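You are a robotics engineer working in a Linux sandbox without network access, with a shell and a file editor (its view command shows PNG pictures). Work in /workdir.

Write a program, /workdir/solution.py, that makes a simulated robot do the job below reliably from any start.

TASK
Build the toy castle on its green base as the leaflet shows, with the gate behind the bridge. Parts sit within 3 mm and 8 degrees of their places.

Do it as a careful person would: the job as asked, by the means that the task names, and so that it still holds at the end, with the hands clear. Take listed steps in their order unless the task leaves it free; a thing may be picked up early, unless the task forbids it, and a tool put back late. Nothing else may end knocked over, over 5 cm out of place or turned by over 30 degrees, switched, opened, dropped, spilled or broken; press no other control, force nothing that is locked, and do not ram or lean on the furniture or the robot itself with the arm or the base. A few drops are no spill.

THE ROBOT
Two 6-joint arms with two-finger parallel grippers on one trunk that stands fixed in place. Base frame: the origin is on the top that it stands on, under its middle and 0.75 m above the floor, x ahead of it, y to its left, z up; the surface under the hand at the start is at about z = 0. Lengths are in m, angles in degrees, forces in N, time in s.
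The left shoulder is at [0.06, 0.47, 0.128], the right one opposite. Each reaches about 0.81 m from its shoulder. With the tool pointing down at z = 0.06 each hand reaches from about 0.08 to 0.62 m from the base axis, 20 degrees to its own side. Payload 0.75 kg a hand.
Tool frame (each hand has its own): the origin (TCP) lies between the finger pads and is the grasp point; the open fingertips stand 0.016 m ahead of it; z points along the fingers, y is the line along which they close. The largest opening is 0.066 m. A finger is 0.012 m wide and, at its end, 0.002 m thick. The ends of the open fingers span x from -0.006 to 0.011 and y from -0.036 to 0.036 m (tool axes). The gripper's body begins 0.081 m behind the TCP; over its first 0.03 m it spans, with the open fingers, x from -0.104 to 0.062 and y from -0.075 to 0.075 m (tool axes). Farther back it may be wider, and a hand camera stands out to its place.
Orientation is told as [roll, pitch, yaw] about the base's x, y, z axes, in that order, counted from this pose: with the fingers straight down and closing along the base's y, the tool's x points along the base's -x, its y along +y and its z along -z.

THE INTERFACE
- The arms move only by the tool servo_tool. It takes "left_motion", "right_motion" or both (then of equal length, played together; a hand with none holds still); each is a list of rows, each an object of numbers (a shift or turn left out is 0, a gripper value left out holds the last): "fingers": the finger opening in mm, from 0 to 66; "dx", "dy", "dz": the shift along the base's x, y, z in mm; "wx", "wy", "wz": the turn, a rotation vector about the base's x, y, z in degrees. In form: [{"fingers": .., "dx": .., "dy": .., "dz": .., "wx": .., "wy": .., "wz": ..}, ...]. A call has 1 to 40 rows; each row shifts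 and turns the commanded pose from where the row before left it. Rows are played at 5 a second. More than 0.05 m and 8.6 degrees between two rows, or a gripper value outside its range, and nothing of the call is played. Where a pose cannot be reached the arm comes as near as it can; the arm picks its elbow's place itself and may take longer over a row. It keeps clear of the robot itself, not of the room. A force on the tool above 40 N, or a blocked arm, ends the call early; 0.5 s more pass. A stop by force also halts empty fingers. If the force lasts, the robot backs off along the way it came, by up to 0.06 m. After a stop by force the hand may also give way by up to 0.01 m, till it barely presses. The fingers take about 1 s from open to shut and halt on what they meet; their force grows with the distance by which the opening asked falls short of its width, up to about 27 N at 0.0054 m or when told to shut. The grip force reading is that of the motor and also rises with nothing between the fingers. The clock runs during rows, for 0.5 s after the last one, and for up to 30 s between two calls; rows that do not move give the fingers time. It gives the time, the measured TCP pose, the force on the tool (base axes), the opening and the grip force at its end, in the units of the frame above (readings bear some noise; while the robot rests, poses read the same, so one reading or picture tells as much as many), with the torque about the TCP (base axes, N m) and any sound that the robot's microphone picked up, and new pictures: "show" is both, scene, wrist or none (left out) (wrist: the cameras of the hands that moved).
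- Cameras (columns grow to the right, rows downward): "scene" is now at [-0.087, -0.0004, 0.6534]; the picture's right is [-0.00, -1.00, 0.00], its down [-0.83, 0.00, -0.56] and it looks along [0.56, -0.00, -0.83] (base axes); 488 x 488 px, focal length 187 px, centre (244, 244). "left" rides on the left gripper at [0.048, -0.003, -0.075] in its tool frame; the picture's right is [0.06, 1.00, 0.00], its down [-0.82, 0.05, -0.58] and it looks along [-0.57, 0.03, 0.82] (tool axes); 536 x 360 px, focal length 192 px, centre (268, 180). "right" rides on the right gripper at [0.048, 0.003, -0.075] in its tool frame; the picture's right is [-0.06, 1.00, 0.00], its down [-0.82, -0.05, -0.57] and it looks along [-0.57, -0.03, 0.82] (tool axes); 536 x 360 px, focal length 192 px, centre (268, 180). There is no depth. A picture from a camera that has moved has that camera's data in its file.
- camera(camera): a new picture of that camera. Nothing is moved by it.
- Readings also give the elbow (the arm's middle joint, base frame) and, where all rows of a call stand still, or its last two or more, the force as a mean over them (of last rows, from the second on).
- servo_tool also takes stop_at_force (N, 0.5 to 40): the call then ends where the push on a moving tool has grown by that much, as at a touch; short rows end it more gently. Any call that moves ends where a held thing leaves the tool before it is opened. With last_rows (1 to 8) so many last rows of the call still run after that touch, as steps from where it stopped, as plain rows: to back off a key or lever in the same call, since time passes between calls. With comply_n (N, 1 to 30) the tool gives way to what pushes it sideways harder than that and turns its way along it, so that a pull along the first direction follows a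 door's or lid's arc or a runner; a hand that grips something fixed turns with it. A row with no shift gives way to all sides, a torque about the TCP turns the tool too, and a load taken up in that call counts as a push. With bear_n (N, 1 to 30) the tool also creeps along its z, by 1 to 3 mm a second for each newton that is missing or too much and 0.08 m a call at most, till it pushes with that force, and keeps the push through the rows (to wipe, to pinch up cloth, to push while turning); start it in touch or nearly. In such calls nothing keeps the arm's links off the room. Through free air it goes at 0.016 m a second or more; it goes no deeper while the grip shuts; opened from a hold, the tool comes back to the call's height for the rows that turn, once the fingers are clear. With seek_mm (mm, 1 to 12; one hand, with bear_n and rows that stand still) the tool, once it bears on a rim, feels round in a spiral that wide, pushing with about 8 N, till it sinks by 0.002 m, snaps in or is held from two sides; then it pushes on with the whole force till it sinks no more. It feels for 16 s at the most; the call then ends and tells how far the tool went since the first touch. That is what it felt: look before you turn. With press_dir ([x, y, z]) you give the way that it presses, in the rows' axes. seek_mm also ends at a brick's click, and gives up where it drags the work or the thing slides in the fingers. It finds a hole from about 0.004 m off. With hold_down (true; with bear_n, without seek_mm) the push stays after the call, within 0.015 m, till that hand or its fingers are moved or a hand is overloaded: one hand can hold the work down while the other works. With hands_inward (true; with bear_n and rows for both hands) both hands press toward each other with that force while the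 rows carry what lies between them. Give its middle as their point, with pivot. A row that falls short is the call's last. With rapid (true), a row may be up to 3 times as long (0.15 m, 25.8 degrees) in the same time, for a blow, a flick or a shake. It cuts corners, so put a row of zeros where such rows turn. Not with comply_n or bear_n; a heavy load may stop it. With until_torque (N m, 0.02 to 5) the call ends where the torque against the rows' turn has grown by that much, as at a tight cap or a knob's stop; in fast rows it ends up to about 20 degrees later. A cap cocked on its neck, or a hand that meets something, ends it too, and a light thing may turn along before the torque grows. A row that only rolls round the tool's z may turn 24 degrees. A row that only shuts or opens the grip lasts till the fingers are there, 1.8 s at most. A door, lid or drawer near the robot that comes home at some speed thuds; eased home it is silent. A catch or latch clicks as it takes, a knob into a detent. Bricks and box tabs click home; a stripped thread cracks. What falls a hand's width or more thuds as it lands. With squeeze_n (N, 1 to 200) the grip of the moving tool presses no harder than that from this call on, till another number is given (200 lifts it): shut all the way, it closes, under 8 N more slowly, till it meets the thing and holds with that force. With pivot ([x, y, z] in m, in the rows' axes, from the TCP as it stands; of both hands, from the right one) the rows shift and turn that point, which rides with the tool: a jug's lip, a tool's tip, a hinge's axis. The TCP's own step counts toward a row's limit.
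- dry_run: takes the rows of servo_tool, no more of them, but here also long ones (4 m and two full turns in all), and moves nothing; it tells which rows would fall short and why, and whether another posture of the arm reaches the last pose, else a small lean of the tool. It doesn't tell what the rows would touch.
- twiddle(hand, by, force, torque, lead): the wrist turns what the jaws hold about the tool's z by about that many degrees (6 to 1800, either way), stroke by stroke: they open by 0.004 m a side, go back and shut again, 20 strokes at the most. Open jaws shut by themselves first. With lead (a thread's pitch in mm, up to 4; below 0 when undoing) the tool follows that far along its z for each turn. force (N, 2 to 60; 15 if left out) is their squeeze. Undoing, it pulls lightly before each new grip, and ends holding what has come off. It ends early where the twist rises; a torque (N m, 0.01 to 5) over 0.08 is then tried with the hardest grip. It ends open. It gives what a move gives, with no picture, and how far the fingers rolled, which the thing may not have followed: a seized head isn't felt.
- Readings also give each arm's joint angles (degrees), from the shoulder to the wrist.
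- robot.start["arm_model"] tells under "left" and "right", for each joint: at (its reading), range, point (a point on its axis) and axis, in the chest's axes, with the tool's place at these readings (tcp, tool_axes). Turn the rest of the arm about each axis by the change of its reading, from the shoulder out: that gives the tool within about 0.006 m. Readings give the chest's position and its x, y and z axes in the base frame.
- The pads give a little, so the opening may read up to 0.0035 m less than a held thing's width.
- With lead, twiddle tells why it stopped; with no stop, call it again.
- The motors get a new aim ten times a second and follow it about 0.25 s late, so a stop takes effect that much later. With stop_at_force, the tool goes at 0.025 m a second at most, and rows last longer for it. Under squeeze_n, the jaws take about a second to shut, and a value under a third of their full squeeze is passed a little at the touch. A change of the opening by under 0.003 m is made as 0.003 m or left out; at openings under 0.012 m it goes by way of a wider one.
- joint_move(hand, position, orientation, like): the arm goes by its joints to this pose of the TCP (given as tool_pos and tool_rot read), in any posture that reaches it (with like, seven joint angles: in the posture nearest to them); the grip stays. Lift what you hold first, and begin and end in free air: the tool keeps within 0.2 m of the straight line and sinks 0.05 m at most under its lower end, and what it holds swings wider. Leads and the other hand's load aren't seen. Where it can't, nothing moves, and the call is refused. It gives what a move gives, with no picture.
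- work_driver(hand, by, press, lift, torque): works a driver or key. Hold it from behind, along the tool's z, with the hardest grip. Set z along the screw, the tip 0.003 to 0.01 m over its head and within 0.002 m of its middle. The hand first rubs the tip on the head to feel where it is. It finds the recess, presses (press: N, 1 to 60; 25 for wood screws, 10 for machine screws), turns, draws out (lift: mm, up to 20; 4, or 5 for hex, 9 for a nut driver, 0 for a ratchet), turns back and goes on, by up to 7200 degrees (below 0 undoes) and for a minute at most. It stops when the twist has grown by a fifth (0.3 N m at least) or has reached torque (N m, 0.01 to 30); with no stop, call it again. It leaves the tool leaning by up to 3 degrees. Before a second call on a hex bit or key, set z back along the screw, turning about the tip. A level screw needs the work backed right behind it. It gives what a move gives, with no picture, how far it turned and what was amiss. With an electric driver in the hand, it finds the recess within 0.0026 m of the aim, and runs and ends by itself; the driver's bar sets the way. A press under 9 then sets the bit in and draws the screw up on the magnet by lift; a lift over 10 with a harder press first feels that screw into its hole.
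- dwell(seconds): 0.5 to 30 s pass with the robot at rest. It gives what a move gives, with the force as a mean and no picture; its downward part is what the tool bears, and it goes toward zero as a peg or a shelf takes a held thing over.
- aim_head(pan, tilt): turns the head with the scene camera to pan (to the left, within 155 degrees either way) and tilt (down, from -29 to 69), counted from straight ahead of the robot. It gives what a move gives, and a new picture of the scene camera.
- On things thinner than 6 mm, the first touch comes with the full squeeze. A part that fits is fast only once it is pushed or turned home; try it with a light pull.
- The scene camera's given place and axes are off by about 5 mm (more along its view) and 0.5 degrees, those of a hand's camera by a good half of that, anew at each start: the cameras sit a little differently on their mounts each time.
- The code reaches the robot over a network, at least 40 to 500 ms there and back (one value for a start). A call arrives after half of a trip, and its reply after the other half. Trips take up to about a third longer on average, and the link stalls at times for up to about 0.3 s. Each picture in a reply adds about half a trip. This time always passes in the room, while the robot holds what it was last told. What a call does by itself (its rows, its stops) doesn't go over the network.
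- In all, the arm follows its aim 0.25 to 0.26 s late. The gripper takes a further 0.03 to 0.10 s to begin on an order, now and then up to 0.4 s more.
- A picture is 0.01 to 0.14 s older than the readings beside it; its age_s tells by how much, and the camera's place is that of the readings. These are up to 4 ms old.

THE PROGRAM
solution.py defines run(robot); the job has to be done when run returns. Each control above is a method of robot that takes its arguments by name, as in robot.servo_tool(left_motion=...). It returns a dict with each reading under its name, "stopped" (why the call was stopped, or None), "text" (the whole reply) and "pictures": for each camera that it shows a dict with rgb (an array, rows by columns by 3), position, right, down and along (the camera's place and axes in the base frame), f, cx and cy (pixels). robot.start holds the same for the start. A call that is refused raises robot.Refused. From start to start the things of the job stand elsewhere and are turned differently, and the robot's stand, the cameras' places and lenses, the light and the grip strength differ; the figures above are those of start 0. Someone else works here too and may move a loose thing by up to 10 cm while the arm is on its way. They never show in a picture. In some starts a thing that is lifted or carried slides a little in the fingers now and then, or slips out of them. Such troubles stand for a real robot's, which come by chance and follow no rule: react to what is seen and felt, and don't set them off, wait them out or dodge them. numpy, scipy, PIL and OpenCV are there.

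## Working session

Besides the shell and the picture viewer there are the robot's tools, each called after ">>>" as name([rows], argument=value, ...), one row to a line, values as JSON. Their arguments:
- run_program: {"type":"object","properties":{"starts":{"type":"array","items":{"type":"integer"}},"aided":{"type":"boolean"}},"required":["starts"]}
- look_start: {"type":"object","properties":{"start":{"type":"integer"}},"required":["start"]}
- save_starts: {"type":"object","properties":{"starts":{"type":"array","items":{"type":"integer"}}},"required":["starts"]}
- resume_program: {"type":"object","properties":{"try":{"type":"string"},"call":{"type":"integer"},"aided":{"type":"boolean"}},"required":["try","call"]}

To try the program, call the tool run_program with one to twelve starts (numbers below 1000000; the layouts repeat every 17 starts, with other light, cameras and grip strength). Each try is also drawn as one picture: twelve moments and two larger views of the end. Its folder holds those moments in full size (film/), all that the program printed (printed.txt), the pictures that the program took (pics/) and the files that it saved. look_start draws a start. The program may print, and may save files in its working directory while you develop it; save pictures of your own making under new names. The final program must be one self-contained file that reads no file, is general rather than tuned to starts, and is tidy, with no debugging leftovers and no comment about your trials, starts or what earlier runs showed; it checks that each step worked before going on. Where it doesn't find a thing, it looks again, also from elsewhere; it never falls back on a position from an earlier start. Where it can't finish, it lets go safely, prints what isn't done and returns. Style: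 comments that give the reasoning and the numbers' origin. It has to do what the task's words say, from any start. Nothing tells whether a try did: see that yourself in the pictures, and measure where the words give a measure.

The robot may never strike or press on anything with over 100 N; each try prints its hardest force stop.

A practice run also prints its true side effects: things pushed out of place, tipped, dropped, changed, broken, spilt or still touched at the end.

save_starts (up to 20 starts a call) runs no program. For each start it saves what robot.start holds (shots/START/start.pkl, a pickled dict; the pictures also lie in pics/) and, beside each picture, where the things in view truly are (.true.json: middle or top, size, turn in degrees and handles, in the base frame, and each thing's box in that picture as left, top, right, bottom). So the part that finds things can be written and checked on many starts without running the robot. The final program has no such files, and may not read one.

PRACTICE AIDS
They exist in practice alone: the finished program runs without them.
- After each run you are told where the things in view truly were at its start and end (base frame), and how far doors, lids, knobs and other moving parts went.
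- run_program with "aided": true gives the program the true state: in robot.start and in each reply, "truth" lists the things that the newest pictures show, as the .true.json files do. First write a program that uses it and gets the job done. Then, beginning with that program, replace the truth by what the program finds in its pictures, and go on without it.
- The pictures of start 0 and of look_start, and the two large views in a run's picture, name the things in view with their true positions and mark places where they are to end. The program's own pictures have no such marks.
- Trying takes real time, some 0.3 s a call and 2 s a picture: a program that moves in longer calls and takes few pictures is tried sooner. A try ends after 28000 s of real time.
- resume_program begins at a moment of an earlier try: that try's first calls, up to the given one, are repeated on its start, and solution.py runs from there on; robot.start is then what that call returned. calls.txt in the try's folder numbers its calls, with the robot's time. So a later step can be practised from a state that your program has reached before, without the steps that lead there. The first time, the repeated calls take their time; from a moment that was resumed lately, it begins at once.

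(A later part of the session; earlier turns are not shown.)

```bash
cd /workdir; cat src/a_geom.py src/b_shapes.py
```

```text
import collections
import contextlib
import functools
import itertools

import cv2
import numpy as np
from scipy.linalg import block_diag
from scipy.spatial import ConvexHull, cKDTree
from scipy.spatial.transform import Rotation

# ---------------------------------------------------------------------------------------------
# Poses. Lengths are in mm and angles in degrees throughout; a pose is a 4 x 4 matrix.
# ---------------------------------------------------------------------------------------------

UP = np.array([0.0, 0.0, 1.0])


def turn(*rotvec):
    """Rotation matrix of a rotation vector."""
    return cv2.Rodrigues(np.radians(np.array(rotvec, float).reshape(3)))[0]


def rotvec(R):
    return np.degrees(Rotation.from_matrix(R[:3, :3]).as_rotvec())


def pose(p=(0, 0, 0), R=None, yaw=0.0):
    T = np.eye(4)
    T[:3, :3] = turn(0, 0, yaw) if R is None else R
    T[:3, 3] = p
    return T


def as_pose(six):
    return pose(six[:3], turn(six[3:]))


def inverse(T):
    return pose(-T[:3, :3].T @ T[:3, 3], T[:3, :3].T)


def carry(T, points):
    return np.asarray(points, float) @ T[:3, :3].T + T[:3, 3]


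def shifted(T, shift):
    return pose(T[:3, 3] + shift, T[:3, :3])


def nudge(step, pivot):
    """The motion that turns by step[3:] about the pivot and then shifts by step[:3]."""
    R = turn(step[3:])
    return pose(pivot + step[:3] - R @ pivot, R)


def offset(A, B):
    """Shift and turn that lead from pose A to pose B, as six numbers."""
    return np.r_[B[:3, 3] - A[:3, 3], rotvec(B[:3, :3] @ A[:3, :3].T)]


def between(A, B, share):
    return nudge(share * offset(A, B), A[:3, 3]) @ A


def norm(v):
    return float(np.linalg.norm(v))


def unit(v):
    return v / np.maximum(np.linalg.norm(v, axis=-1, keepdims=True), 1e-9)


def yaw_of(T):
    return float(np.degrees(np.arctan2(T[1, 0], T[0, 0])))


def lean_of(T):
    return float(np.degrees(np.arccos(np.clip(T[2, 2], -1, 1))))


def grid(*axes):
    return np.array(list(itertools.product(*axes)), float)


def span(half, step):
    return np.arange(-(half // step), half // step + 1) * step


# ---------------------------------------------------------------------------------------------
# Shapes: unions of convex solids, with points along their edges to look for in the pictures.
# ---------------------------------------------------------------------------------------------

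class Solid:
    """Convex hull of some corners. Edges bent by less than `smooth` only show as its outline."""

    def __init__(self, corners, smooth=0.0):
        self.corners, self.smooth = np.asarray(corners, float), smooth
        planes = []
        for plane in ConvexHull(self.corners).equations:
            if not any(np.allclose(plane, known, atol=1e-5) for known in planes):
                planes.append(plane)
        self.planes = np.array(planes)
        self.middle = (self.corners.min(0) + self.corners.max(0)) / 2
        self.radius = np.linalg.norm(self.corners - self.middle, axis=1).max()

    def distance(self, points):
        """Signed distance, exact in front of a face and a little short near edges."""
        return (points @ self.planes[:, :3].T + self.planes[:, 3]).max(-1)

    def edges(self):
        on = np.abs(self.corners @ self.planes[:, :3].T + self.planes[:, 3]) < 1e-4
        for i, j in itertools.combinations(range(len(self.corners)), 2):
            faces = np.flatnonzero(on[i] & on[j])
            if len(faces) == 2:
                left, right = self.planes[faces, :3]
                soft = left @ right > np.cos(np.radians(self.smooth))
                yield self.corners[i], self.corners[j], left, right, soft


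class Shape:
    """Solids plus painted lines (start, end, normal of the face that bears them)."""

    def __init__(self, solids, lines=(), spacing=2.0):
        self.solids = solids
        lines = np.array(lines, float).reshape(-1, 3, 3)
        self.corners = np.vstack([s.corners for s in solids] or list(lines[:, :2]))
        self.middle = (self.corners.min(0) + self.corners.max(0)) / 2
        self.radius = np.linalg.norm(self.corners - self.middle, axis=1).max()
        edges = [edge for solid in solids for edge in solid.edges()]
        edges += [(a, b, n, n, False) for a, b, n in lines]
        rows = []
        for k, (a, b, left, right, soft) in enumerate(edges):
            count = max(1, round(norm(b - a) / spacing))
            for share in (np.arange(count) + 0.5) / count:
                rows.append([*(a + share * (b - a)), *(b - a) / count, *left, *right, soft, k])
        rows = np.array(rows)
        # Probe a small circle round each point. Where solids meet flush, or the point is buried,
        # there is no edge to see; elsewhere the free probes tell the way out of the material.
        along = unit(rows[:, 3:6])
        angles = np.radians(np.arange(24) * 15 + 4)[:, None, None]
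        circle = np.cos(angles) * rows[:, 6:9] + np.sin(angles) * np.cross(along, rows[:, 6:9])
        free = self.distance(rows[:, :3] + 0.1 * circle) > 0
        painted = (rows[:, 6:9] == rows[:, 9:12]).all(1)
        real = (free.sum(0) > 1) & ((free.sum(0) != 12) | painted)
        rows = rows[real]
        self.points, self.steps = rows[:, :3], rows[:, 3:6]
        self.left, self.right = rows[:, 6:9], rows[:, 9:12]
        self.soft, self.edge = rows[:, 12] > 0, rows[:, 13].astype(int)
        self.out = unit((circle * free[..., None]).sum(0) + 1e-3 * circle[0])[real]
        # A thinner set of points for clearances, and some inside for the colour and the balance.
        skin = np.vstack([self.corners, self.points])
        self.skin = skin[np.unique(skin // 4, axis=0, return_index=True)[1]]
        cloud = np.random.default_rng(0).uniform(self.corners.min(0), self.corners.max(0), (4000, 3))
        self.inside = cloud[self.distance(cloud) < 0]

    def distance(self, points):
        distance = np.full(points.shape[:-1], np.inf)
        for solid in self.solids:
            distance = np.minimum(distance, solid.distance(points))
        return distance

    def blocks(self, eye, rays):
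        """Which of the lines from the eye to eye + ray meet the shape."""
        blocked = np.zeros(len(rays), bool)
        ways = unit(rays)
        for solid in self.solids:
            to = solid.middle - eye
            near = np.flatnonzero(to @ to - np.maximum(ways @ to, 0) ** 2 < solid.radius ** 2)
            if near.size:
                rate = rays[near] @ solid.planes[:, :3].T
                rate[rate == 0] = 1e-12
                t = -(solid.planes[:, :3] @ eye + solid.planes[:, 3]) / rate
                blocked[near] |= np.where(rate < 0, t, 0).max(1) < np.where(rate > 0, t, 1).min(1, initial=1)
        return blocked


def rings(levels, sides, at=(0, 0)):
    """Corners of regular polygons given as (z, width); the first corner points along x."""
    angles = np.arange(sides) * 2 * np.pi / sides
    stretch = 1 / np.cos(np.pi / 6) if sides == 6 else 1.0  # hexagons are measured across flats
    return [(at[0] + stretch * width / 2 * np.cos(a), at[1] + stretch * width / 2 * np.sin(a), z)
            for z, width in levels for a in angles]


def hexagon(*levels, at=(0, 0)):
    return Solid(rings(levels, 6, at))


def cylinder(*levels, at=(0, 0)):
    return Solid(rings(levels, 16, at), 30)


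def box(xs, ys, zs):
    return Solid(grid(xs, ys, zs))


def polyline(points, normal):
    return [(a, b, normal) for a, b in zip(points[:-1], points[1:])]
import os, time, pickle  #DEV
np.set_printoptions(precision=2, suppress=True, linewidth=170)  #DEV
DEV = {"call": 0, "time": 0.0, "truth": [], "snapshot": lambda job: None}  #DEV
def trace(*words, level=1):  #DEV
    if os.environ.get("TRACE") is None: print(f"{DEV['call']:4d} {DEV['time']:6.1f}", *words, file=open("trace.txt", "a")) if level < 3 else None  #DEV
    elif level <= int(os.environ["TRACE"]): print(f"{DEV['call']:4d}", *words)  #DEV
def versus(thing):  #DEV
    ts = [T for k, T in DEV["truth"] if k == thing.kind]  #DEV
    if not ts: return ""  #DEV
    T = min(ts, key=lambda T: norm(T[:3, 3] - thing.T[:3, 3]))  #DEV
    m = {"gate": 180, "battlement": 180, "bridge": 180, "keep": 60, "turret": 60, "roof": 60}.get(thing.kind, 360)  #DEV
    return "(%.1f %.1f %.1f | %.1f)" % (*(thing.T[:3, 3] - T[:3, 3]), (yaw_of(thing.T) - yaw_of(T) + m / 2) % m - m / 2)  #DEV
from a_geom import *  #DEV


# ---------------------------------------------------------------------------------------------
# The kit, measured from close pictures to about 0.3 mm. Each part stands on z = 0 of its frame.
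# ---------------------------------------------------------------------------------------------

PLATE, STUD_CIRCLE, PINS = 12.0, 85.0, (-65.0, -95.0)
TOWER_SHOULDER, TURRET_CAP, KEEP_CAP = 61.8, 45.0, 127.9


def polar(radius, angle, z=0.0):
    return turn(0, 0, angle) @ [radius, 0, z]


def loop(points, normal):
    return polyline([*points, points[0]], normal)


def mouth(width, sides=6):
    return loop(rings([(0, width)], sides), -UP)


def windows(radius, half, sill, spring):
    arch = [(half * np.cos(a), spring + half * np.sin(a)) for a in np.radians(np.arange(0, 181, 45))]
    return [line for R in (turn(0, 0, a) for a in range(30, 360, 60))
            for line in loop([R @ [radius, y, z] for y, z in [(half, sill), *arch, (-half, sill)]], R[:, 0])]


def base_shape():
    """x points to the rear stud; sand, moat and path are painted on."""
    plate = [turn(0, 0, a) @ [half, side * (half * np.tan(np.pi / 6) - 4), z]
             for z, half in ((0, 125.6), (PLATE - 0.6, 125.6), (PLATE, 125.0))
             for a in range(0, 360, 60) for side in (-1, 1)]
    solids = [Solid(plate, 35), hexagon((PLATE, 26.6), (23.9, 26.6), (26.2, 23))]
    solids += [hexagon((PLATE, 44.6), (21.85, 44.6), (24.1, 40.8), at=polar(STUD_CIRCLE, a))
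               for a in (0, 120, 240)]
    solids += [cylinder((PLATE, 5.7), (20.5, 5.7), (22, 3.4), at=(x, 0)) for x in PINS]
    lines = loop([polar(STUD_CIRCLE, a, PLATE) for a in (0, 120, 240)], UP)
    lines += [((x, -y, PLATE), (x, y, PLATE), UP) for x, y in ((-61.3, 70), (-94.3, 80))]
    lines += polyline([(x, y, PLATE) for x, y in ((-123, 20.3), (-97.7, 20.3), (-97.7, -20.3), (-123, -20.3))], UP)
    return Shape(solids, lines)


def tower_shape():
    """x points between the two slots, which is toward the castle's middle."""
    solids = [hexagon((0, 52.1), (TOWER_SHOULDER, 52.1)),
              hexagon((TOWER_SHOULDER, 44.75), (67.8, 44.75), (70, 40.9))]
    solids += [Solid([turn(0, 0, a) @ [x, side * y, z] for x in (25.5, 32.8) for y in (6.7, 9.5) for z in (0, 55.3)])
               for a in (-30, 30) for side in (-1, 1)]
    return Shape(solids, mouth(46.8))


def wall_shape(arch):
    thick = (-5.9, 5.9)
    solids = [box((x - 6, x + 6), thick, (50, 58)) for x in (-30.4, -10.15, 10.15, 30.4)]
    if not arch:
        return Shape(solids + [box((-47, 47), thick, (0, 50))])
    for side in (-1, 1):
        haunch = ((16.5, 23.8), (16.5, 50), (4.3, 50), (4.3, 35.8))
        solids += [box((side * 16.5, side * 47), thick, (0, 50)),
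                   Solid([(side * x, y, z) for x, z in haunch for y in thick])]
    return Shape(solids + [box((-4.3, 4.3), thick, (35.8, 50))])


def bridge_shape():
    solids = [box((-28, 28), (-18.3, 18.3), (0, 5.2))]
    solids += [box((-28, 28), (side * 18.3, side * 21.8), (0, 17.3)) for side in (-1, 1)]
    return Shape(solids, [line for x in (-15, 15) for z, normal in ((5.2, UP), (0, -UP))
                          for line in loop(rings([(z, 7.7)], 12, (x, 0)), normal)])


def leaflet_shape():
    """A board that leans back by 30 degrees, with the rules between its panels."""
    R = turn(0, 30, 0)
    rules = [((-208, z), (208, z)) for z in (7, 97, 184, 270)] + [((y, 97), (y, 270)) for y in (-103, 0, 103)]
    return Shape([Solid(grid((0, 1), (-211, 211), (0, 302)) @ R.T)],
                 [(R @ [0, *a], R @ [0, *b], -R[:, 0]) for a, b in rules], 5.0)


SHAPES = {
    "leaflet": leaflet_shape(),
    "base": base_shape(),
    "tower": tower_shape(),
    "gate": wall_shape(arch=True),
    "battlement": wall_shape(arch=False),
    "bridge": bridge_shape(),
    "keep": Shape([hexagon((0, 34.2), (118.9, 34.2)), hexagon((118.9, 40.2), (KEEP_CAP, 40.2)),
                   cylinder((KEEP_CAP, 6), (137, 6), (140, 3.4))],
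                  windows(17.1, 2.25, 93.4, 108.5) + mouth(28.7)),
    "turret": Shape([hexagon((0, 52.2), (39.9, 52.2)), hexagon((39.9, 56.1), (TURRET_CAP, 56.1)),
                     cylinder((TURRET_CAP, 13.7), (67.8, 13.7), (69, 11.2))],
                    windows(26.1, 3.9, 9.9, 23.2) + mouth(46.8)),
    "flag": Shape([cylinder((0, 23.2), (3.2, 23.2)), cylinder((3.2, 14.5), (17.9, 14.5)),
                   cylinder((17.9, 4.75), (70, 4.75)),
                   Solid([(x, y, z) for x, z in ((1.5, 48), (1.5, 67.7), (30, 58.2)) for y in (-0.6, 0.6)])],
                  mouth(7.2, 12), 1.0),
    "roof": Shape([hexagon((0, 70.4), (99, 4))]),
}

# The smallest turn about its own axis that leaves each thing as it was.
REPEAT = {"leaflet": 360, "base": 360, "tower": 360, "gate": 180, "battlement": 180, "bridge": 180,
          "keep": 60, "turret": 60, "flag": 360, "roof": 60}
FACINGS = {"base": 6, "tower": 6, "flag": 12}  # turns that are tried where they look nearly alike

# Colours against the bare table, as logarithms of brightness, red / green and green / blue: the
# middle and the spread. Seen like that, they hardly change with the light or the camera.
TINTS = {"leaflet": ((-0.3, 0, 0), (1, 0.3, 0.3)),
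         "base": ((-0.7, -0.6, 0.55), (0.5, 0.25, 0.25)),
         "tower": ((-0.9, -0.06, -0.04), (0.5, 0.06, 0.06)),
         "gate": ((-0.55, 0.12, 0.3), (0.45, 0.08, 0.12)),
         "battlement": ((-0.8, -0.05, -0.04), (0.45, 0.06, 0.06)),
         "bridge": ((-1.3, 0.3, 0.26), (0.6, 0.13, 0.15)),
         "keep": ((-0.3, 0, 0.04), (0.45, 0.05, 0.05)),
         "turret": ((-0.3, 0.02, 0.17), (0.5, 0.06, 0.06)),
         "flag": ((-1.0, 0.85, 0.08), (0.6, 0.4, 0.2)),
         "roof": ((-1.45, 0.31, 0.06), (0.5, 0.12, 0.09))}


# ---------------------------------------------------------------------------------------------
# The robot. The fingers are given shut, in the tool's axes; each moves by half the opening.
# ---------------------------------------------------------------------------------------------

def finger_edges(side):
    """The edges that stand out against the table in the hand's own picture."""
    ends = [((-1.8, 0.1, 16.3), (-22.1, 5.7, -40)), ((8.1, 0.1, 16.3), (-1.8, 0.1, 16.3)),
            ((8.1, 1.9, 16.3), (16.2, 19.5, -24.4)), ((24.4, 9, -43.1), (24.4, 22, -43.1))]
    return Shape([], [(*np.multiply(pair, [1, side, 1]), (1, 0, 0)) for pair in ends], 1.0)


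def finger_shape(side):
    blade = [(x, y, 16.3) for x in (-1.8, 8.1) for y in (0.1, 1.9)]
    blade += [(-25, 6.5, -48), (21, 5, -38), (19, 25, -37), (-24, 26, -48)]
    return Shape([Solid(np.multiply(blade, [1, side, 1])),
                  box((-24, 24.6), (side * 5.6, side * 27), (-43, -56)),
                  box((-20, 19), (side * 6, side * 36), (-56, -81))], spacing=6.0)


FINGER_EDGES = {side: finger_edges(side) for side in (1, -1)}
FINGERS = {side: finger_shape(side) for side in (1, -1)}
TIP = np.array([3.0, 0.0, 15.0])  # the pads lean inward, so they bear at their very ends

# Within its stated bounds the gripper's body is a cross, as the other hand's camera shows: the
# fingers' rail, a camera on either side of it, and the wrist behind.
GRIPPER = Shape([box((-28, 26), (-76, 76), (-73, -112)), box((26, 64), (-17, 17), (-68, -125)),
                 box((-45, -28), (-32, 32), (-76, -112)), box((-106, -28), (-27, 27), (-88, -145)),
                 box((-48, 48), (-42, 42), (-112, -235))], spacing=6.0)
FOREARM = Shape([box((-38, 38), (-38, 38), (0, -300))], spacing=10.0)

# An arm's foot. Dry runs tell its size: the robot keeps its hands some 3 mm clear of this.
PEDESTAL = Shape([Solid(np.vstack([grid((-x, x), (-y, y), (0, 83)) for x, y in ((106, 50), (59, 97))])),
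                  cylinder((83, 126), (150, 126))], spacing=10.0)
CAMERA_POST = Shape([cylinder((0, 108), (25, 108)), cylinder((25, 70), (560, 70))], spacing=10.0)
```

```bash
cd /workdir; cat src/c_vision.py src/d_search.py
```

```text
from b_shapes import *  #DEV


# ---------------------------------------------------------------------------------------------
# Vision: poses are found by laying the shapes' edges on the edges in the pictures.
# ---------------------------------------------------------------------------------------------

class Body:
    """Something with a pose: a part, a hand or a camera. It moves along with its parent."""

    def __init__(self, T, shape=None, parent=None):
        self.T, self.shape, self.parent = T, shape, parent
        self.bounded = self.box = None

    def line(self):
        return [self] + (self.parent.line() if self.parent else [])

    def middle(self):
        return carry(self.T, self.shape.middle) if self.shape else self.T[:3, 3]

    def blocks(self, eye, rays):
        """Which of the lines from the eye to eye + ray meet this body."""
        to = self.middle() - eye
        if not len(rays) or to @ to - max((unit(rays) @ to).max(), 0) ** 2 > self.shape.radius ** 2:
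            return np.zeros(len(rays), bool)
        return self.shape.blocks(carry(inverse(self.T), eye), rays @ self.T[:3, :3])

    def bounds(self):
        if self.bounded is not self.T:
            corners = carry(self.T, self.shape.corners)
            self.bounded, self.box = self.T, (corners.min(0), corners.max(0))
        return self.box

    def lowest(self):
        return self.bounds()[0][2]

    def gap(self, other):
        """Clearance to another body, as far as it is under 25 mm."""
        gap = 25.0
        low = np.maximum(self.bounds()[0], other.bounds()[0]) - gap
        high = np.minimum(self.bounds()[1], other.bounds()[1]) + gap
        if (low + gap < high).all():
            for a, b in ((self, other), (other, self)):
                points = carry(a.T, a.shape.skin)
                points = points[((points > low) & (points < high)).all(1)]
                gap = b.shape.distance(carry(inverse(b.T), points)).min(initial=gap)
        return gap

    def overlaps(self, other):
        inside = other.shape.distance(carry(inverse(other.T) @ self.T, self.shape.inside[:100])) < 0
        return inside.mean() > 0.15 or self.gap(other) < -3


class Thing(Body):
    """Its parent is the base once it is built in, and the arm while it is held."""

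    def __init__(self, kind, T):
        super().__init__(T, SHAPES[kind])
        self.kind, self.votes = kind, np.zeros(FACINGS.get(kind, 0))


class View(Body):
    """A picture and the pose of the camera that took it."""

    def __init__(self, picture, T, parent=None):
        super().__init__(T, None, parent)
        self.rgb = picture["rgb"].astype(np.float32)
        self.f = picture["f"]
        self.centre = np.array([picture["cx"], picture["cy"]]) - 0.5  # pixel middles are whole
        self.hidden = np.zeros(self.rgb.shape[:2], bool)
        self.smooth = cv2.GaussianBlur(self.rgb, (0, 0), 0.6)
        self.slopes = [cv2.Scharr(self.smooth, -1, *order) / 32 for order in ((1, 0), (0, 1))]
        # Slope of an edge that is just clearly there: the grain plus 2 % of the brightness.
        self.faint = 2.0 + 0.02 * cv2.blur(self.rgb.mean(2), (5, 5))
        self.maps = {}

    def pixels(self, local):
        """Pixels of points given in the camera's axes."""
        return self.centre + self.f * local[..., :2] / np.maximum(local[..., 2:], 1.0)

    def index(self, pixels):
        """Row and column of each pixel, and whether it is in the picture and not hidden."""
        height, width = self.hidden.shape
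        column = np.clip(pixels[..., 0] + 0.5, 0, width - 1).astype(int)
        row = np.clip(pixels[..., 1] + 0.5, 0, height - 1).astype(int)
        inside = (column > 2) & (column < width - 3) & (row > 2) & (row < height - 3)
        return row, column, inside & ~self.hidden[row, column]

    def locate(self, points):
        return self.index(self.pixels(carry(inverse(self.T), points)))

    def share(self, body):
        """How much of the body is in the picture."""
        return self.locate(carry(body.T, body.shape.skin))[2].mean()

    def cover(self, bodies, margin):
        """The pixels that these bodies cover, and `margin` more round them."""
        cover = np.zeros(self.hidden.shape, np.uint8)
        for body in bodies:
            for solid in body.shape.solids:
                local = carry(inverse(self.T) @ body.T, solid.corners)
                front, back = local[local[:, 2] >= 5], local[local[:, 2] < 5]
                cut = [a + (b - a) * (a[2] - 5) / (a[2] - b[2]) for a in front for b in back]
                if len(front):
                    outline = self.pixels(np.vstack([front, *cut])).round().astype(np.int32)
                    cv2.fillConvexPoly(cover, cv2.convexHull(outline), 1)
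        return cv2.dilate(cover, np.ones((2 * margin + 1,) * 2, np.uint8)) > 0

    def edge_points(self, body, blockers, spacing=3.0):
        """The points on the body's edges that this camera sees, about `spacing` pixels apart: their
        numbers in the shape, their pixels, the edges' normals and the length that each stands for."""
        shape = body.shape
        to_camera = inverse(self.T) @ body.T
        sight = shape.points - inverse(to_camera)[:3, 3]
        left, right = (np.einsum("ij,ij->i", sight, side) < 0 for side in (shape.left, shape.right))
        local = carry(to_camera, shape.points)
        pixels = self.pixels(local)
        ids = np.flatnonzero(np.where(shape.soft, left ^ right, left | right) & self.index(pixels)[2] & (local[:, 2] > 15))
        along = self.pixels(local[ids] + shape.steps[ids] @ to_camera[:3, :3].T) - pixels[ids]
        length = np.linalg.norm(along, axis=1)
        thin = np.diff(np.cumsum(length) // spacing, prepend=-1) > 0
        ids, along, length = ids[thin], along[thin], np.maximum(length[thin], spacing)
        rays = carry(body.T, shape.points[ids] + 0.15 * shape.out[ids]) - self.T[:3, 3]
        seen = np.ones(len(ids), bool)
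        for blocker in blockers if len(ids) else ():
            seen[seen] = ~blocker.blocks(self.T[:3, 3], rays[seen])
        return ids[seen], pixels[ids[seen]], unit(along[seen, ::-1] * [-1, 1]), length[seen]

    def edges_near(self, pixels, normals, reach):
        """For each point the four clearest edges along its normal: distances and clearness (0..1)."""
        step = max(0.5, reach / 10)
        ts = np.arange(-reach - step, reach + 1.5 * step, step)
        line = pixels[:, None] + ts[:, None] * normals[:, None]
        across = along = 0
        for aside in (-1.5, 0, 1.5):
            at = (line + aside * (normals[:, ::-1] * [-1, 1])[:, None]).astype(np.float32)
            gx, gy = (cv2.remap(s, at, None, cv2.INTER_CUBIC) / 3 for s in self.slopes)
            across = across + gx * normals[:, :1, None] + gy * normals[:, 1:, None]
            along = along + gy * normals[:, :1, None] - gx * normals[:, 1:, None]
        across, along = np.linalg.norm(across, axis=2), np.linalg.norm(along, axis=2)
        before, here, after = across[:, :-2], across[:, 1:-1], across[:, 2:]
        row, column, usable = self.index(line[:, 1:-1])
        peak = (here > before) & (here >= after) & (here > 2 * along[:, 1:-1]) & usable
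        place = ts[1:-1] + step * (after - before) / np.maximum(4 * here - 2 * before - 2 * after, 1e-6)
        # A sharpened picture has a halo beside each edge: a peak next to a far higher one is not real.
        crest = cv2.dilate(across, np.ones((1, 2 * round(2.5 / step) + 1), np.uint8))[:, 1:-1]
        clear = here ** 2 / (here ** 2 + self.faint[row, column] ** 2)
        clear *= peak * np.minimum(1, 2 * here / (crest + 1e-6)) ** 2
        best = np.argsort(-clear, axis=1)[:, :4]
        return np.take_along_axis(place * peak, best, 1), np.take_along_axis(clear, best, 1)

    def edge_map(self, spread):
        """For eight directions, how near each pixel is to a clear edge of that direction (0..1)."""
        if spread not in self.maps:
            gx, gy = self.slopes
            xx, yy, xy = (cv2.blur((a * b).sum(2), (3, 3)) for a, b in ((gx, gx), (gy, gy), (gx, gy)))
            power = np.hypot(xx - yy, 2 * xy)
            angle = np.arctan2(2 * xy, xx - yy)
            clear = power / (power + 4 * self.faint ** 2) * ~self.hidden
            layers = [clear * np.maximum(np.cos(angle - k * np.pi / 4), 0) ** 2 for k in range(8)]
            layers = [cv2.dilate(layer.astype(np.float32), np.ones((spread, spread), np.uint8)) for layer in layers]
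            self.maps[spread] = np.array([cv2.GaussianBlur(layer, (0, 0), 0.3 * spread) for layer in layers], np.float16)
        return self.maps[spread]

    def edge_values(self, local, normals, spread):
        """How well each edge point (camera axes) lies on an edge, and where it is in the picture."""
        layer = np.rint(np.arctan2(normals[:, 1], normals[:, 0]) * 8 / np.pi).astype(int) % 8
        row, column, usable = self.index(self.pixels(local))
        return self.edge_map(spread)[layer, row, column].astype(np.float32), row, column, usable

    def tint_map(self, kind):
        """How well each pixel's colour suits this kind of thing (0..1)."""
        if "tints" not in self.maps:
            log = np.log(self.smooth + 4)
            tints = np.dstack([log.mean(2), log[..., 0] - log[..., 1], log[..., 1] - log[..., 2]])
            # The table is the brighter half of what is nearly colourless in the working area.
            row, column, usable = self.locate(grid(np.arange(40, 500, 10), span(540, 10), [0]))
            table = tints[row[usable], column[usable]]
            table = table[np.abs(table[:, 1:] - [0.04, 0.1]).max(1) < 0.18]
            if len(table) < 20:
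                table = tints.reshape(-1, 3)
            self.maps["tints"] = tints - np.median(table[table[:, 0] >= np.median(table[:, 0])], 0) + [0.05, 0, 0]
        if kind not in self.maps:
            middle, spread = TINTS[kind]
            self.maps[kind] = (1 / (1 + ((((self.maps["tints"] - middle) / spread) ** 2).sum(2) / 2.5) ** 2)).astype(np.float16)
        return self.maps[kind]


class Match:
    """The bodies' edge points in one view, each with the picture's edges near it."""

    def __init__(self, view, bodies, blockers, reach):
        self.view, self.bodies = view, bodies
        found = [view.edge_points(body, blockers) for body in bodies]
        self.owner = np.concatenate([np.full(len(f[0]), k) for k, f in enumerate(found)])
        self.ids, self.pixels, self.normals, self.length = map(np.concatenate, zip(*found))
        self.places, self.clear = np.zeros((2, 0, 4))
        self.trust = np.ones(len(self.ids))
        if not len(self.ids):
            return
        self.places, self.clear = view.edges_near(self.pixels, self.normals, reach)
        # Edges that run side by side (the two rims of a chamfer) melt into one in the picture.
        # Trust those less, and leave an edge in the picture to the model's edge nearest to it.
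        a, b = cKDTree(self.pixels).query_pairs(5.0, output_type="ndarray").T
        a, b = np.r_[a, b], np.r_[b, a]
        gap = ((self.pixels[b] - self.pixels[a]) * self.normals[a]).sum(1)
        beside = (np.abs((self.normals[a] * self.normals[b]).sum(1)) > 0.9) & (np.abs(gap) > 0.4)
        room = np.full((2, len(self.ids)), 9.0)
        np.minimum.at(room, ((gap[beside] > 0).astype(int), a[beside]), np.abs(gap[beside]))
        self.trust = np.clip(room.min(0) / 4, 0.3, 1) ** 2
        if reach <= 2.5:
            self.clear *= (self.places > -room[0, :, None] / 2 - 0.2) & (self.places < room[1, :, None] / 2 + 0.2)

    def misses(self, tolerance):
        """At the present poses: the points, how far each is from its best edge, the belief in that
        pairing, and how the miss grows as the point moves."""
        points = np.vstack([carry(body.T, body.shape.points[self.ids[self.owner == k]])
                            for k, body in enumerate(self.bodies)])
        local = carry(inverse(self.view.T), points)
        moved = ((self.view.pixels(local) - self.pixels) * self.normals).sum(1)
        miss = moved[:, None] - self.places
        belief = self.clear / (1 + (miss / tolerance) ** 2) ** 2
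        best = belief.argmax(1)[:, None]
        miss, belief = (np.take_along_axis(x, best, 1)[:, 0] for x in (miss, belief))
        slope = np.c_[self.normals, -(self.normals * local[:, :2]).sum(1) / local[:, 2]]
        return points, miss, belief, slope * self.view.f / local[:, 2:] @ self.view.T[:3, :3].T


class Fit:
    """Moves what is in `free` until the bodies' edges lie on those of the pictures.

    `free` maps a body, a hand or a view to the doubt in its pose against its parent: a covariance
    or six deviations (three shifts, three turns, base axes). `others` only hide things or ride
    along. Each stage looks for edges within a narrower reach (pixels)."""

    def __init__(self, views, bodies, free, others=(), reaches=(6, 3.5, 2, 2)):
        blockers = list(dict.fromkeys([*bodies, *others]))
        self.movers = list(free)
        self.riders = {link for body in [*views, *blockers] for link in body.line()}
        self.prior = block_diag(*(np.linalg.inv(doubt) if np.ndim(doubt) == 2 else np.diag(np.power(doubt, -2.0))
                                  for doubt in free.values()))
        self.gone = np.zeros(len(self.prior))
        for reach in reaches:
            self.matches = [Match(view, bodies, blockers, reach) for view in views]
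            for _ in range(4):
                self.improve(max(0.7, reach * 0.4))
        self.tally = {body: np.zeros(2) for body in bodies}
        for match in self.matches:
            weight = match.length * match.trust
            good = weight * np.minimum(1, 1.5 * match.misses(1.2)[2])
            for k, body in enumerate(bodies):
                self.tally[body] += good[match.owner == k].sum(), weight[match.owner == k].sum()

    def rows(self, match, points, slope):
        """How each miss grows with each mover's six numbers."""
        J = np.zeros((len(points), len(self.prior)))
        for k, mover in enumerate(self.movers):
            carried = np.array([mover in body.line() for body in match.bodies], float)
            sign = carried[match.owner] - (mover in match.view.line())
            lever = np.radians(np.cross(points - mover.middle(), slope))
            J[:, 6 * k:6 * k + 6] = sign[:, None] * np.c_[slope, lever]
        return J

    def improve(self, tolerance):
        self.information, pull = self.prior, self.prior @ self.gone
        for match in self.matches:
            points, miss, belief, slope = match.misses(tolerance)
            # Errors are alike along an edge: 20 pixels of it count as one reading, good to 0.25.
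            weight = belief * match.trust * match.length / 20 / 0.25 ** 2
            J = self.rows(match, points, slope)
            self.information = self.information + J.T @ (J * weight[:, None])
            pull = pull + J.T @ (weight * miss)
        step = -np.linalg.solve(self.information, pull)
        self.gone += step
        motions = {m: nudge(s, m.middle()) for m, s in zip(self.movers, step.reshape(-1, 6))}
        for rider in self.riders:
            for link in rider.line():
                if link in motions:
                    rider.T = motions[link] @ rider.T

    def doubt(self, mover):
        k = 6 * self.movers.index(mover)
        return np.linalg.inv(self.information)[k:k + 6, k:k + 6]

    def seen(self, body):
        """Length of the body's edges that should be in sight, in pixels."""
        return self.tally.get(body, (0, 0))[1]

    def shows(self, thing):
        """Whether that is enough to judge by. The flag is small, but nothing else is as red."""
        return self.seen(thing) > (35 if thing.kind == "flag" else 70)

    def quality(self, body):
        """Share of them that was found: 0.6 to 0.9 for a true pose, under 0.45 for a false one."""
        return self.tally.get(body, (0, 0))[0] / max(self.seen(body), 1.0)

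    def evidence(self, body):
        return (self.quality(body) - 0.45) * self.seen(body)


def peaks(options, scores, apart, count):
    """Numbers of the best options, no two of them nearer than `apart`."""
    chosen, scores = [], np.array(scores, float)
    while len(chosen) < count and scores.max(initial=-np.inf) > -np.inf:
        chosen.append(scores.argmax())
        scores[np.linalg.norm(options - options[chosen[-1]], axis=1) < apart] = -np.inf
    return chosen


def likely_steps(view, bodies, blockers, steps, pivot, spread=5, count=3):
    """Of many motions of the bodies (six numbers each, base axes, about the pivot), the few that
    lay their edges best on the picture's."""
    found = [(body, *view.edge_points(body, blockers, 5.0)) for body in bodies]
    points = np.vstack([carry(body.T, body.shape.points[ids]) for body, ids, *_ in found])
    if len(points) < 10:
        return []
    some = np.unique(np.linspace(0, len(points) - 1, 160).astype(int))
    points, normals = points[some], np.vstack([f[3] for f in found])[some]
    turns = view.T[:3, :3].T @ Rotation.from_rotvec(steps[:, 3:], degrees=True).as_matrix()
    shifts = carry(inverse(view.T), pivot + steps[:, :3])
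    local = (points - pivot).astype(np.float32) @ turns.transpose(0, 2, 1).astype(np.float32) + shifts[:, None].astype(np.float32)
    values, _, _, usable = view.edge_values(local, normals, spread)
    where = view.pixels(local[:, ::20]).reshape(len(steps), -1)
    apart = 1.2 * spread * np.sqrt(where.shape[1] / 2)
    return [nudge(steps[k], pivot) for k in peaks(where, np.where(usable, values, 0.25).mean(1), apart, count)]
from c_vision import *  #DEV


# ---------------------------------------------------------------------------------------------
# Finding things whose place is not known.
# ---------------------------------------------------------------------------------------------

CELL = 55.0  # within this width a thing shows nearly the same edges
SPOTS = grid(span(CELL / 2, 5), span(CELL / 2, 5), [0]).astype(np.float32)
STANDING = (3, 3, 0.05, 0.05, 0.05, 4)  # doubts in the pose of a thing that stands on a level top
LYING = (3, 3, 2, 4, 4, 4)


def twins(kind):
    return [pose(yaw=yaw) for yaw in range(0, 360, REPEAT[kind])]


def upright(kind):
    """Poses to try for a standing thing. Which of its six corners is which is settled afterwards."""
    if kind == "leaflet":
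        return [pose(yaw=yaw) for yaw in span(18, 3)]
    whole, step = {"base": (60, 4), "tower": (60, 10), "flag": (360, 20)}.get(kind, (REPEAT[kind], 10))
    return [pose(yaw=yaw) for yaw in range(0, whole, step)]


@functools.cache
def rests(kind):
    """The other ways in which it can lie: on each side of its hull that has its middle over it."""
    shape = SHAPES[kind]
    hull, middle = Solid(shape.corners), shape.inside.mean(0)
    downs, found = [-UP], []
    for plane in sorted(hull.planes, key=lambda p: -(p[:3] @ middle + p[3])):
        down, height = plane[:3], -(plane[:3] @ middle + plane[3])
        new = all(down @ twin[:3, :3] @ known < 0.97 for known in downs for twin in twins(kind))
        if new and hull.distance(middle + height * down) < 0.01:
            downs.append(down)
            R = Rotation.align_vectors([-UP], [down])[0].as_matrix()
            found.append(pose(height * UP - R @ middle, R))
    return found


def toppled(kind):
    return [pose(yaw=yaw) @ rest for rest in rests(kind) for yaw in range(0, 360, 12)]


def cells(xs, ys, z=0.0):
    return grid(np.arange(xs[0], xs[1] + 1, CELL), np.arange(ys[0], ys[1] + 1, CELL), [z])


def score_cell(kind, cell, postures, view, taken):
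    """The best spot in this cell for each posture, by colour and by edges: (score, pose)."""
    shape, far = SHAPES[kind], norm(view.T[:3, 3] - cell)

    def tint(points):
        row, column, usable = view.locate(points)
        usable &= ~taken[row, column]
        return (view.tint_map(kind)[row, column] * usable).sum(-1, float) / (usable.sum(-1) + 0.2 * points.shape[-2])

    if tint((cell + SPOTS[::2, None] + np.outer([4, 20, 45], UP))[:, :, None]).max() < 0.3:
        return []
    found = []
    for posture in postures:
        body = Body(shifted(posture, cell), shape)
        tints = tint(carry(body.T, shape.inside[:24]) + SPOTS[:, None])
        good = np.flatnonzero(tints > 0.35)
        if len(good):
            ids, _, normals, _ = view.edge_points(body, (), 4.0)
            points = carry(inverse(view.T) @ body.T, shape.points[ids]).astype(np.float32)
            blur = 3 if far > 350 else 5 if far > 190 else 9  # about what 5 mm look like from there
            values, row, column, usable = view.edge_values(points + (SPOTS[good] @ view.T[:3, :3])[:, None], normals, blur)
            usable &= ~taken[row, column]
            scores = (values * usable).sum(1) / (usable.sum(1) + 15) * np.sqrt(tints[good])
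            found.append((scores.max(), shifted(body.T, SPOTS[good[scores.argmax()]])))
    return found


def face(thing, view, others, doubt):
    """Little tells which way round a tower, the base or the flag is, so each picture has a vote."""
    start, tries = thing.T, []
    for k in range(len(thing.votes)):
        thing.T = start @ pose(yaw=360 * k / len(thing.votes))
        thing.votes[k] += Fit([view], [thing], {thing: doubt}, others, (2.5, 2)).evidence(thing)
        tries.append(thing.T)
    best = thing.votes.argmax()
    thing.T, thing.votes = tries[best], np.roll(thing.votes, -best)


def tint_of(thing, view, others):
    """How well the colours suit a thing at its pose."""
    points = carry(thing.T, thing.shape.inside[:150])
    row, column, usable = view.locate(points)
    for other in others:
        if other is not thing and other.shape is not SHAPES["base"]:  # things may lie on the base
            usable &= ~other.blocks(view.T[:3, 3], points - view.T[:3, 3])
    return view.tint_map(thing.kind)[row[usable], column[usable]].sum(dtype=float) / max(usable.sum(), 1)


def search(kind, count, view, where, postures, others, doubt=STANDING):
    """Things of this kind in the cells `where`, apart from the known `others`: (merit, thing).
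    A thing that the picture's border cuts is easily mistaken, so it is left to another picture."""
    taken = view.cover([body for body in others if body.shape is not SHAPES["base"]], 1)
    guesses = [guess for cell in where for guess in score_cell(kind, cell, postures, view, taken)]
    guesses = sorted((guess for guess in guesses if guess[0] > 0.2), key=lambda guess: -guess[0])[:300]
    guesses = [(score, T) for score, T in guesses if view.share(Body(T, SHAPES[kind])) > 0.7]
    marks = np.array([[*carry(T, SHAPES[kind].middle), *(25 * T[:3, 2])] for _, T in guesses])
    found = []
    for k in peaks(marks, [score for score, _ in guesses], 10, 2 * count + 4):
        thing = Thing(kind, guesses[k][1])
        fit = Fit([view], [thing], {thing: doubt}, others, (6, 4, 2.5, 2))
        if kind in FACINGS and fit.quality(thing) > 0.35:
            face(thing, view, others, doubt)
            fit = Fit([view], [thing], {thing: doubt}, others, (3, 2))
        tint = tint_of(thing, view, others)
        trace("   cand", kind, round(guesses[k][0], 2), thing.T[:3, 3].round(), round(yaw_of(thing.T)), round(lean_of(thing.T)), f"q {fit.quality(thing):.2f} seen {fit.seen(thing):.0f} tint {tint:.2f}", level=3)  #DEV
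        if fit.quality(thing) > 0.57 and fit.shows(thing) and tint > 0.55:
            found.append((fit.evidence(thing) * tint, thing))
    return sorted(found, key=lambda pair: -pair[0])
```

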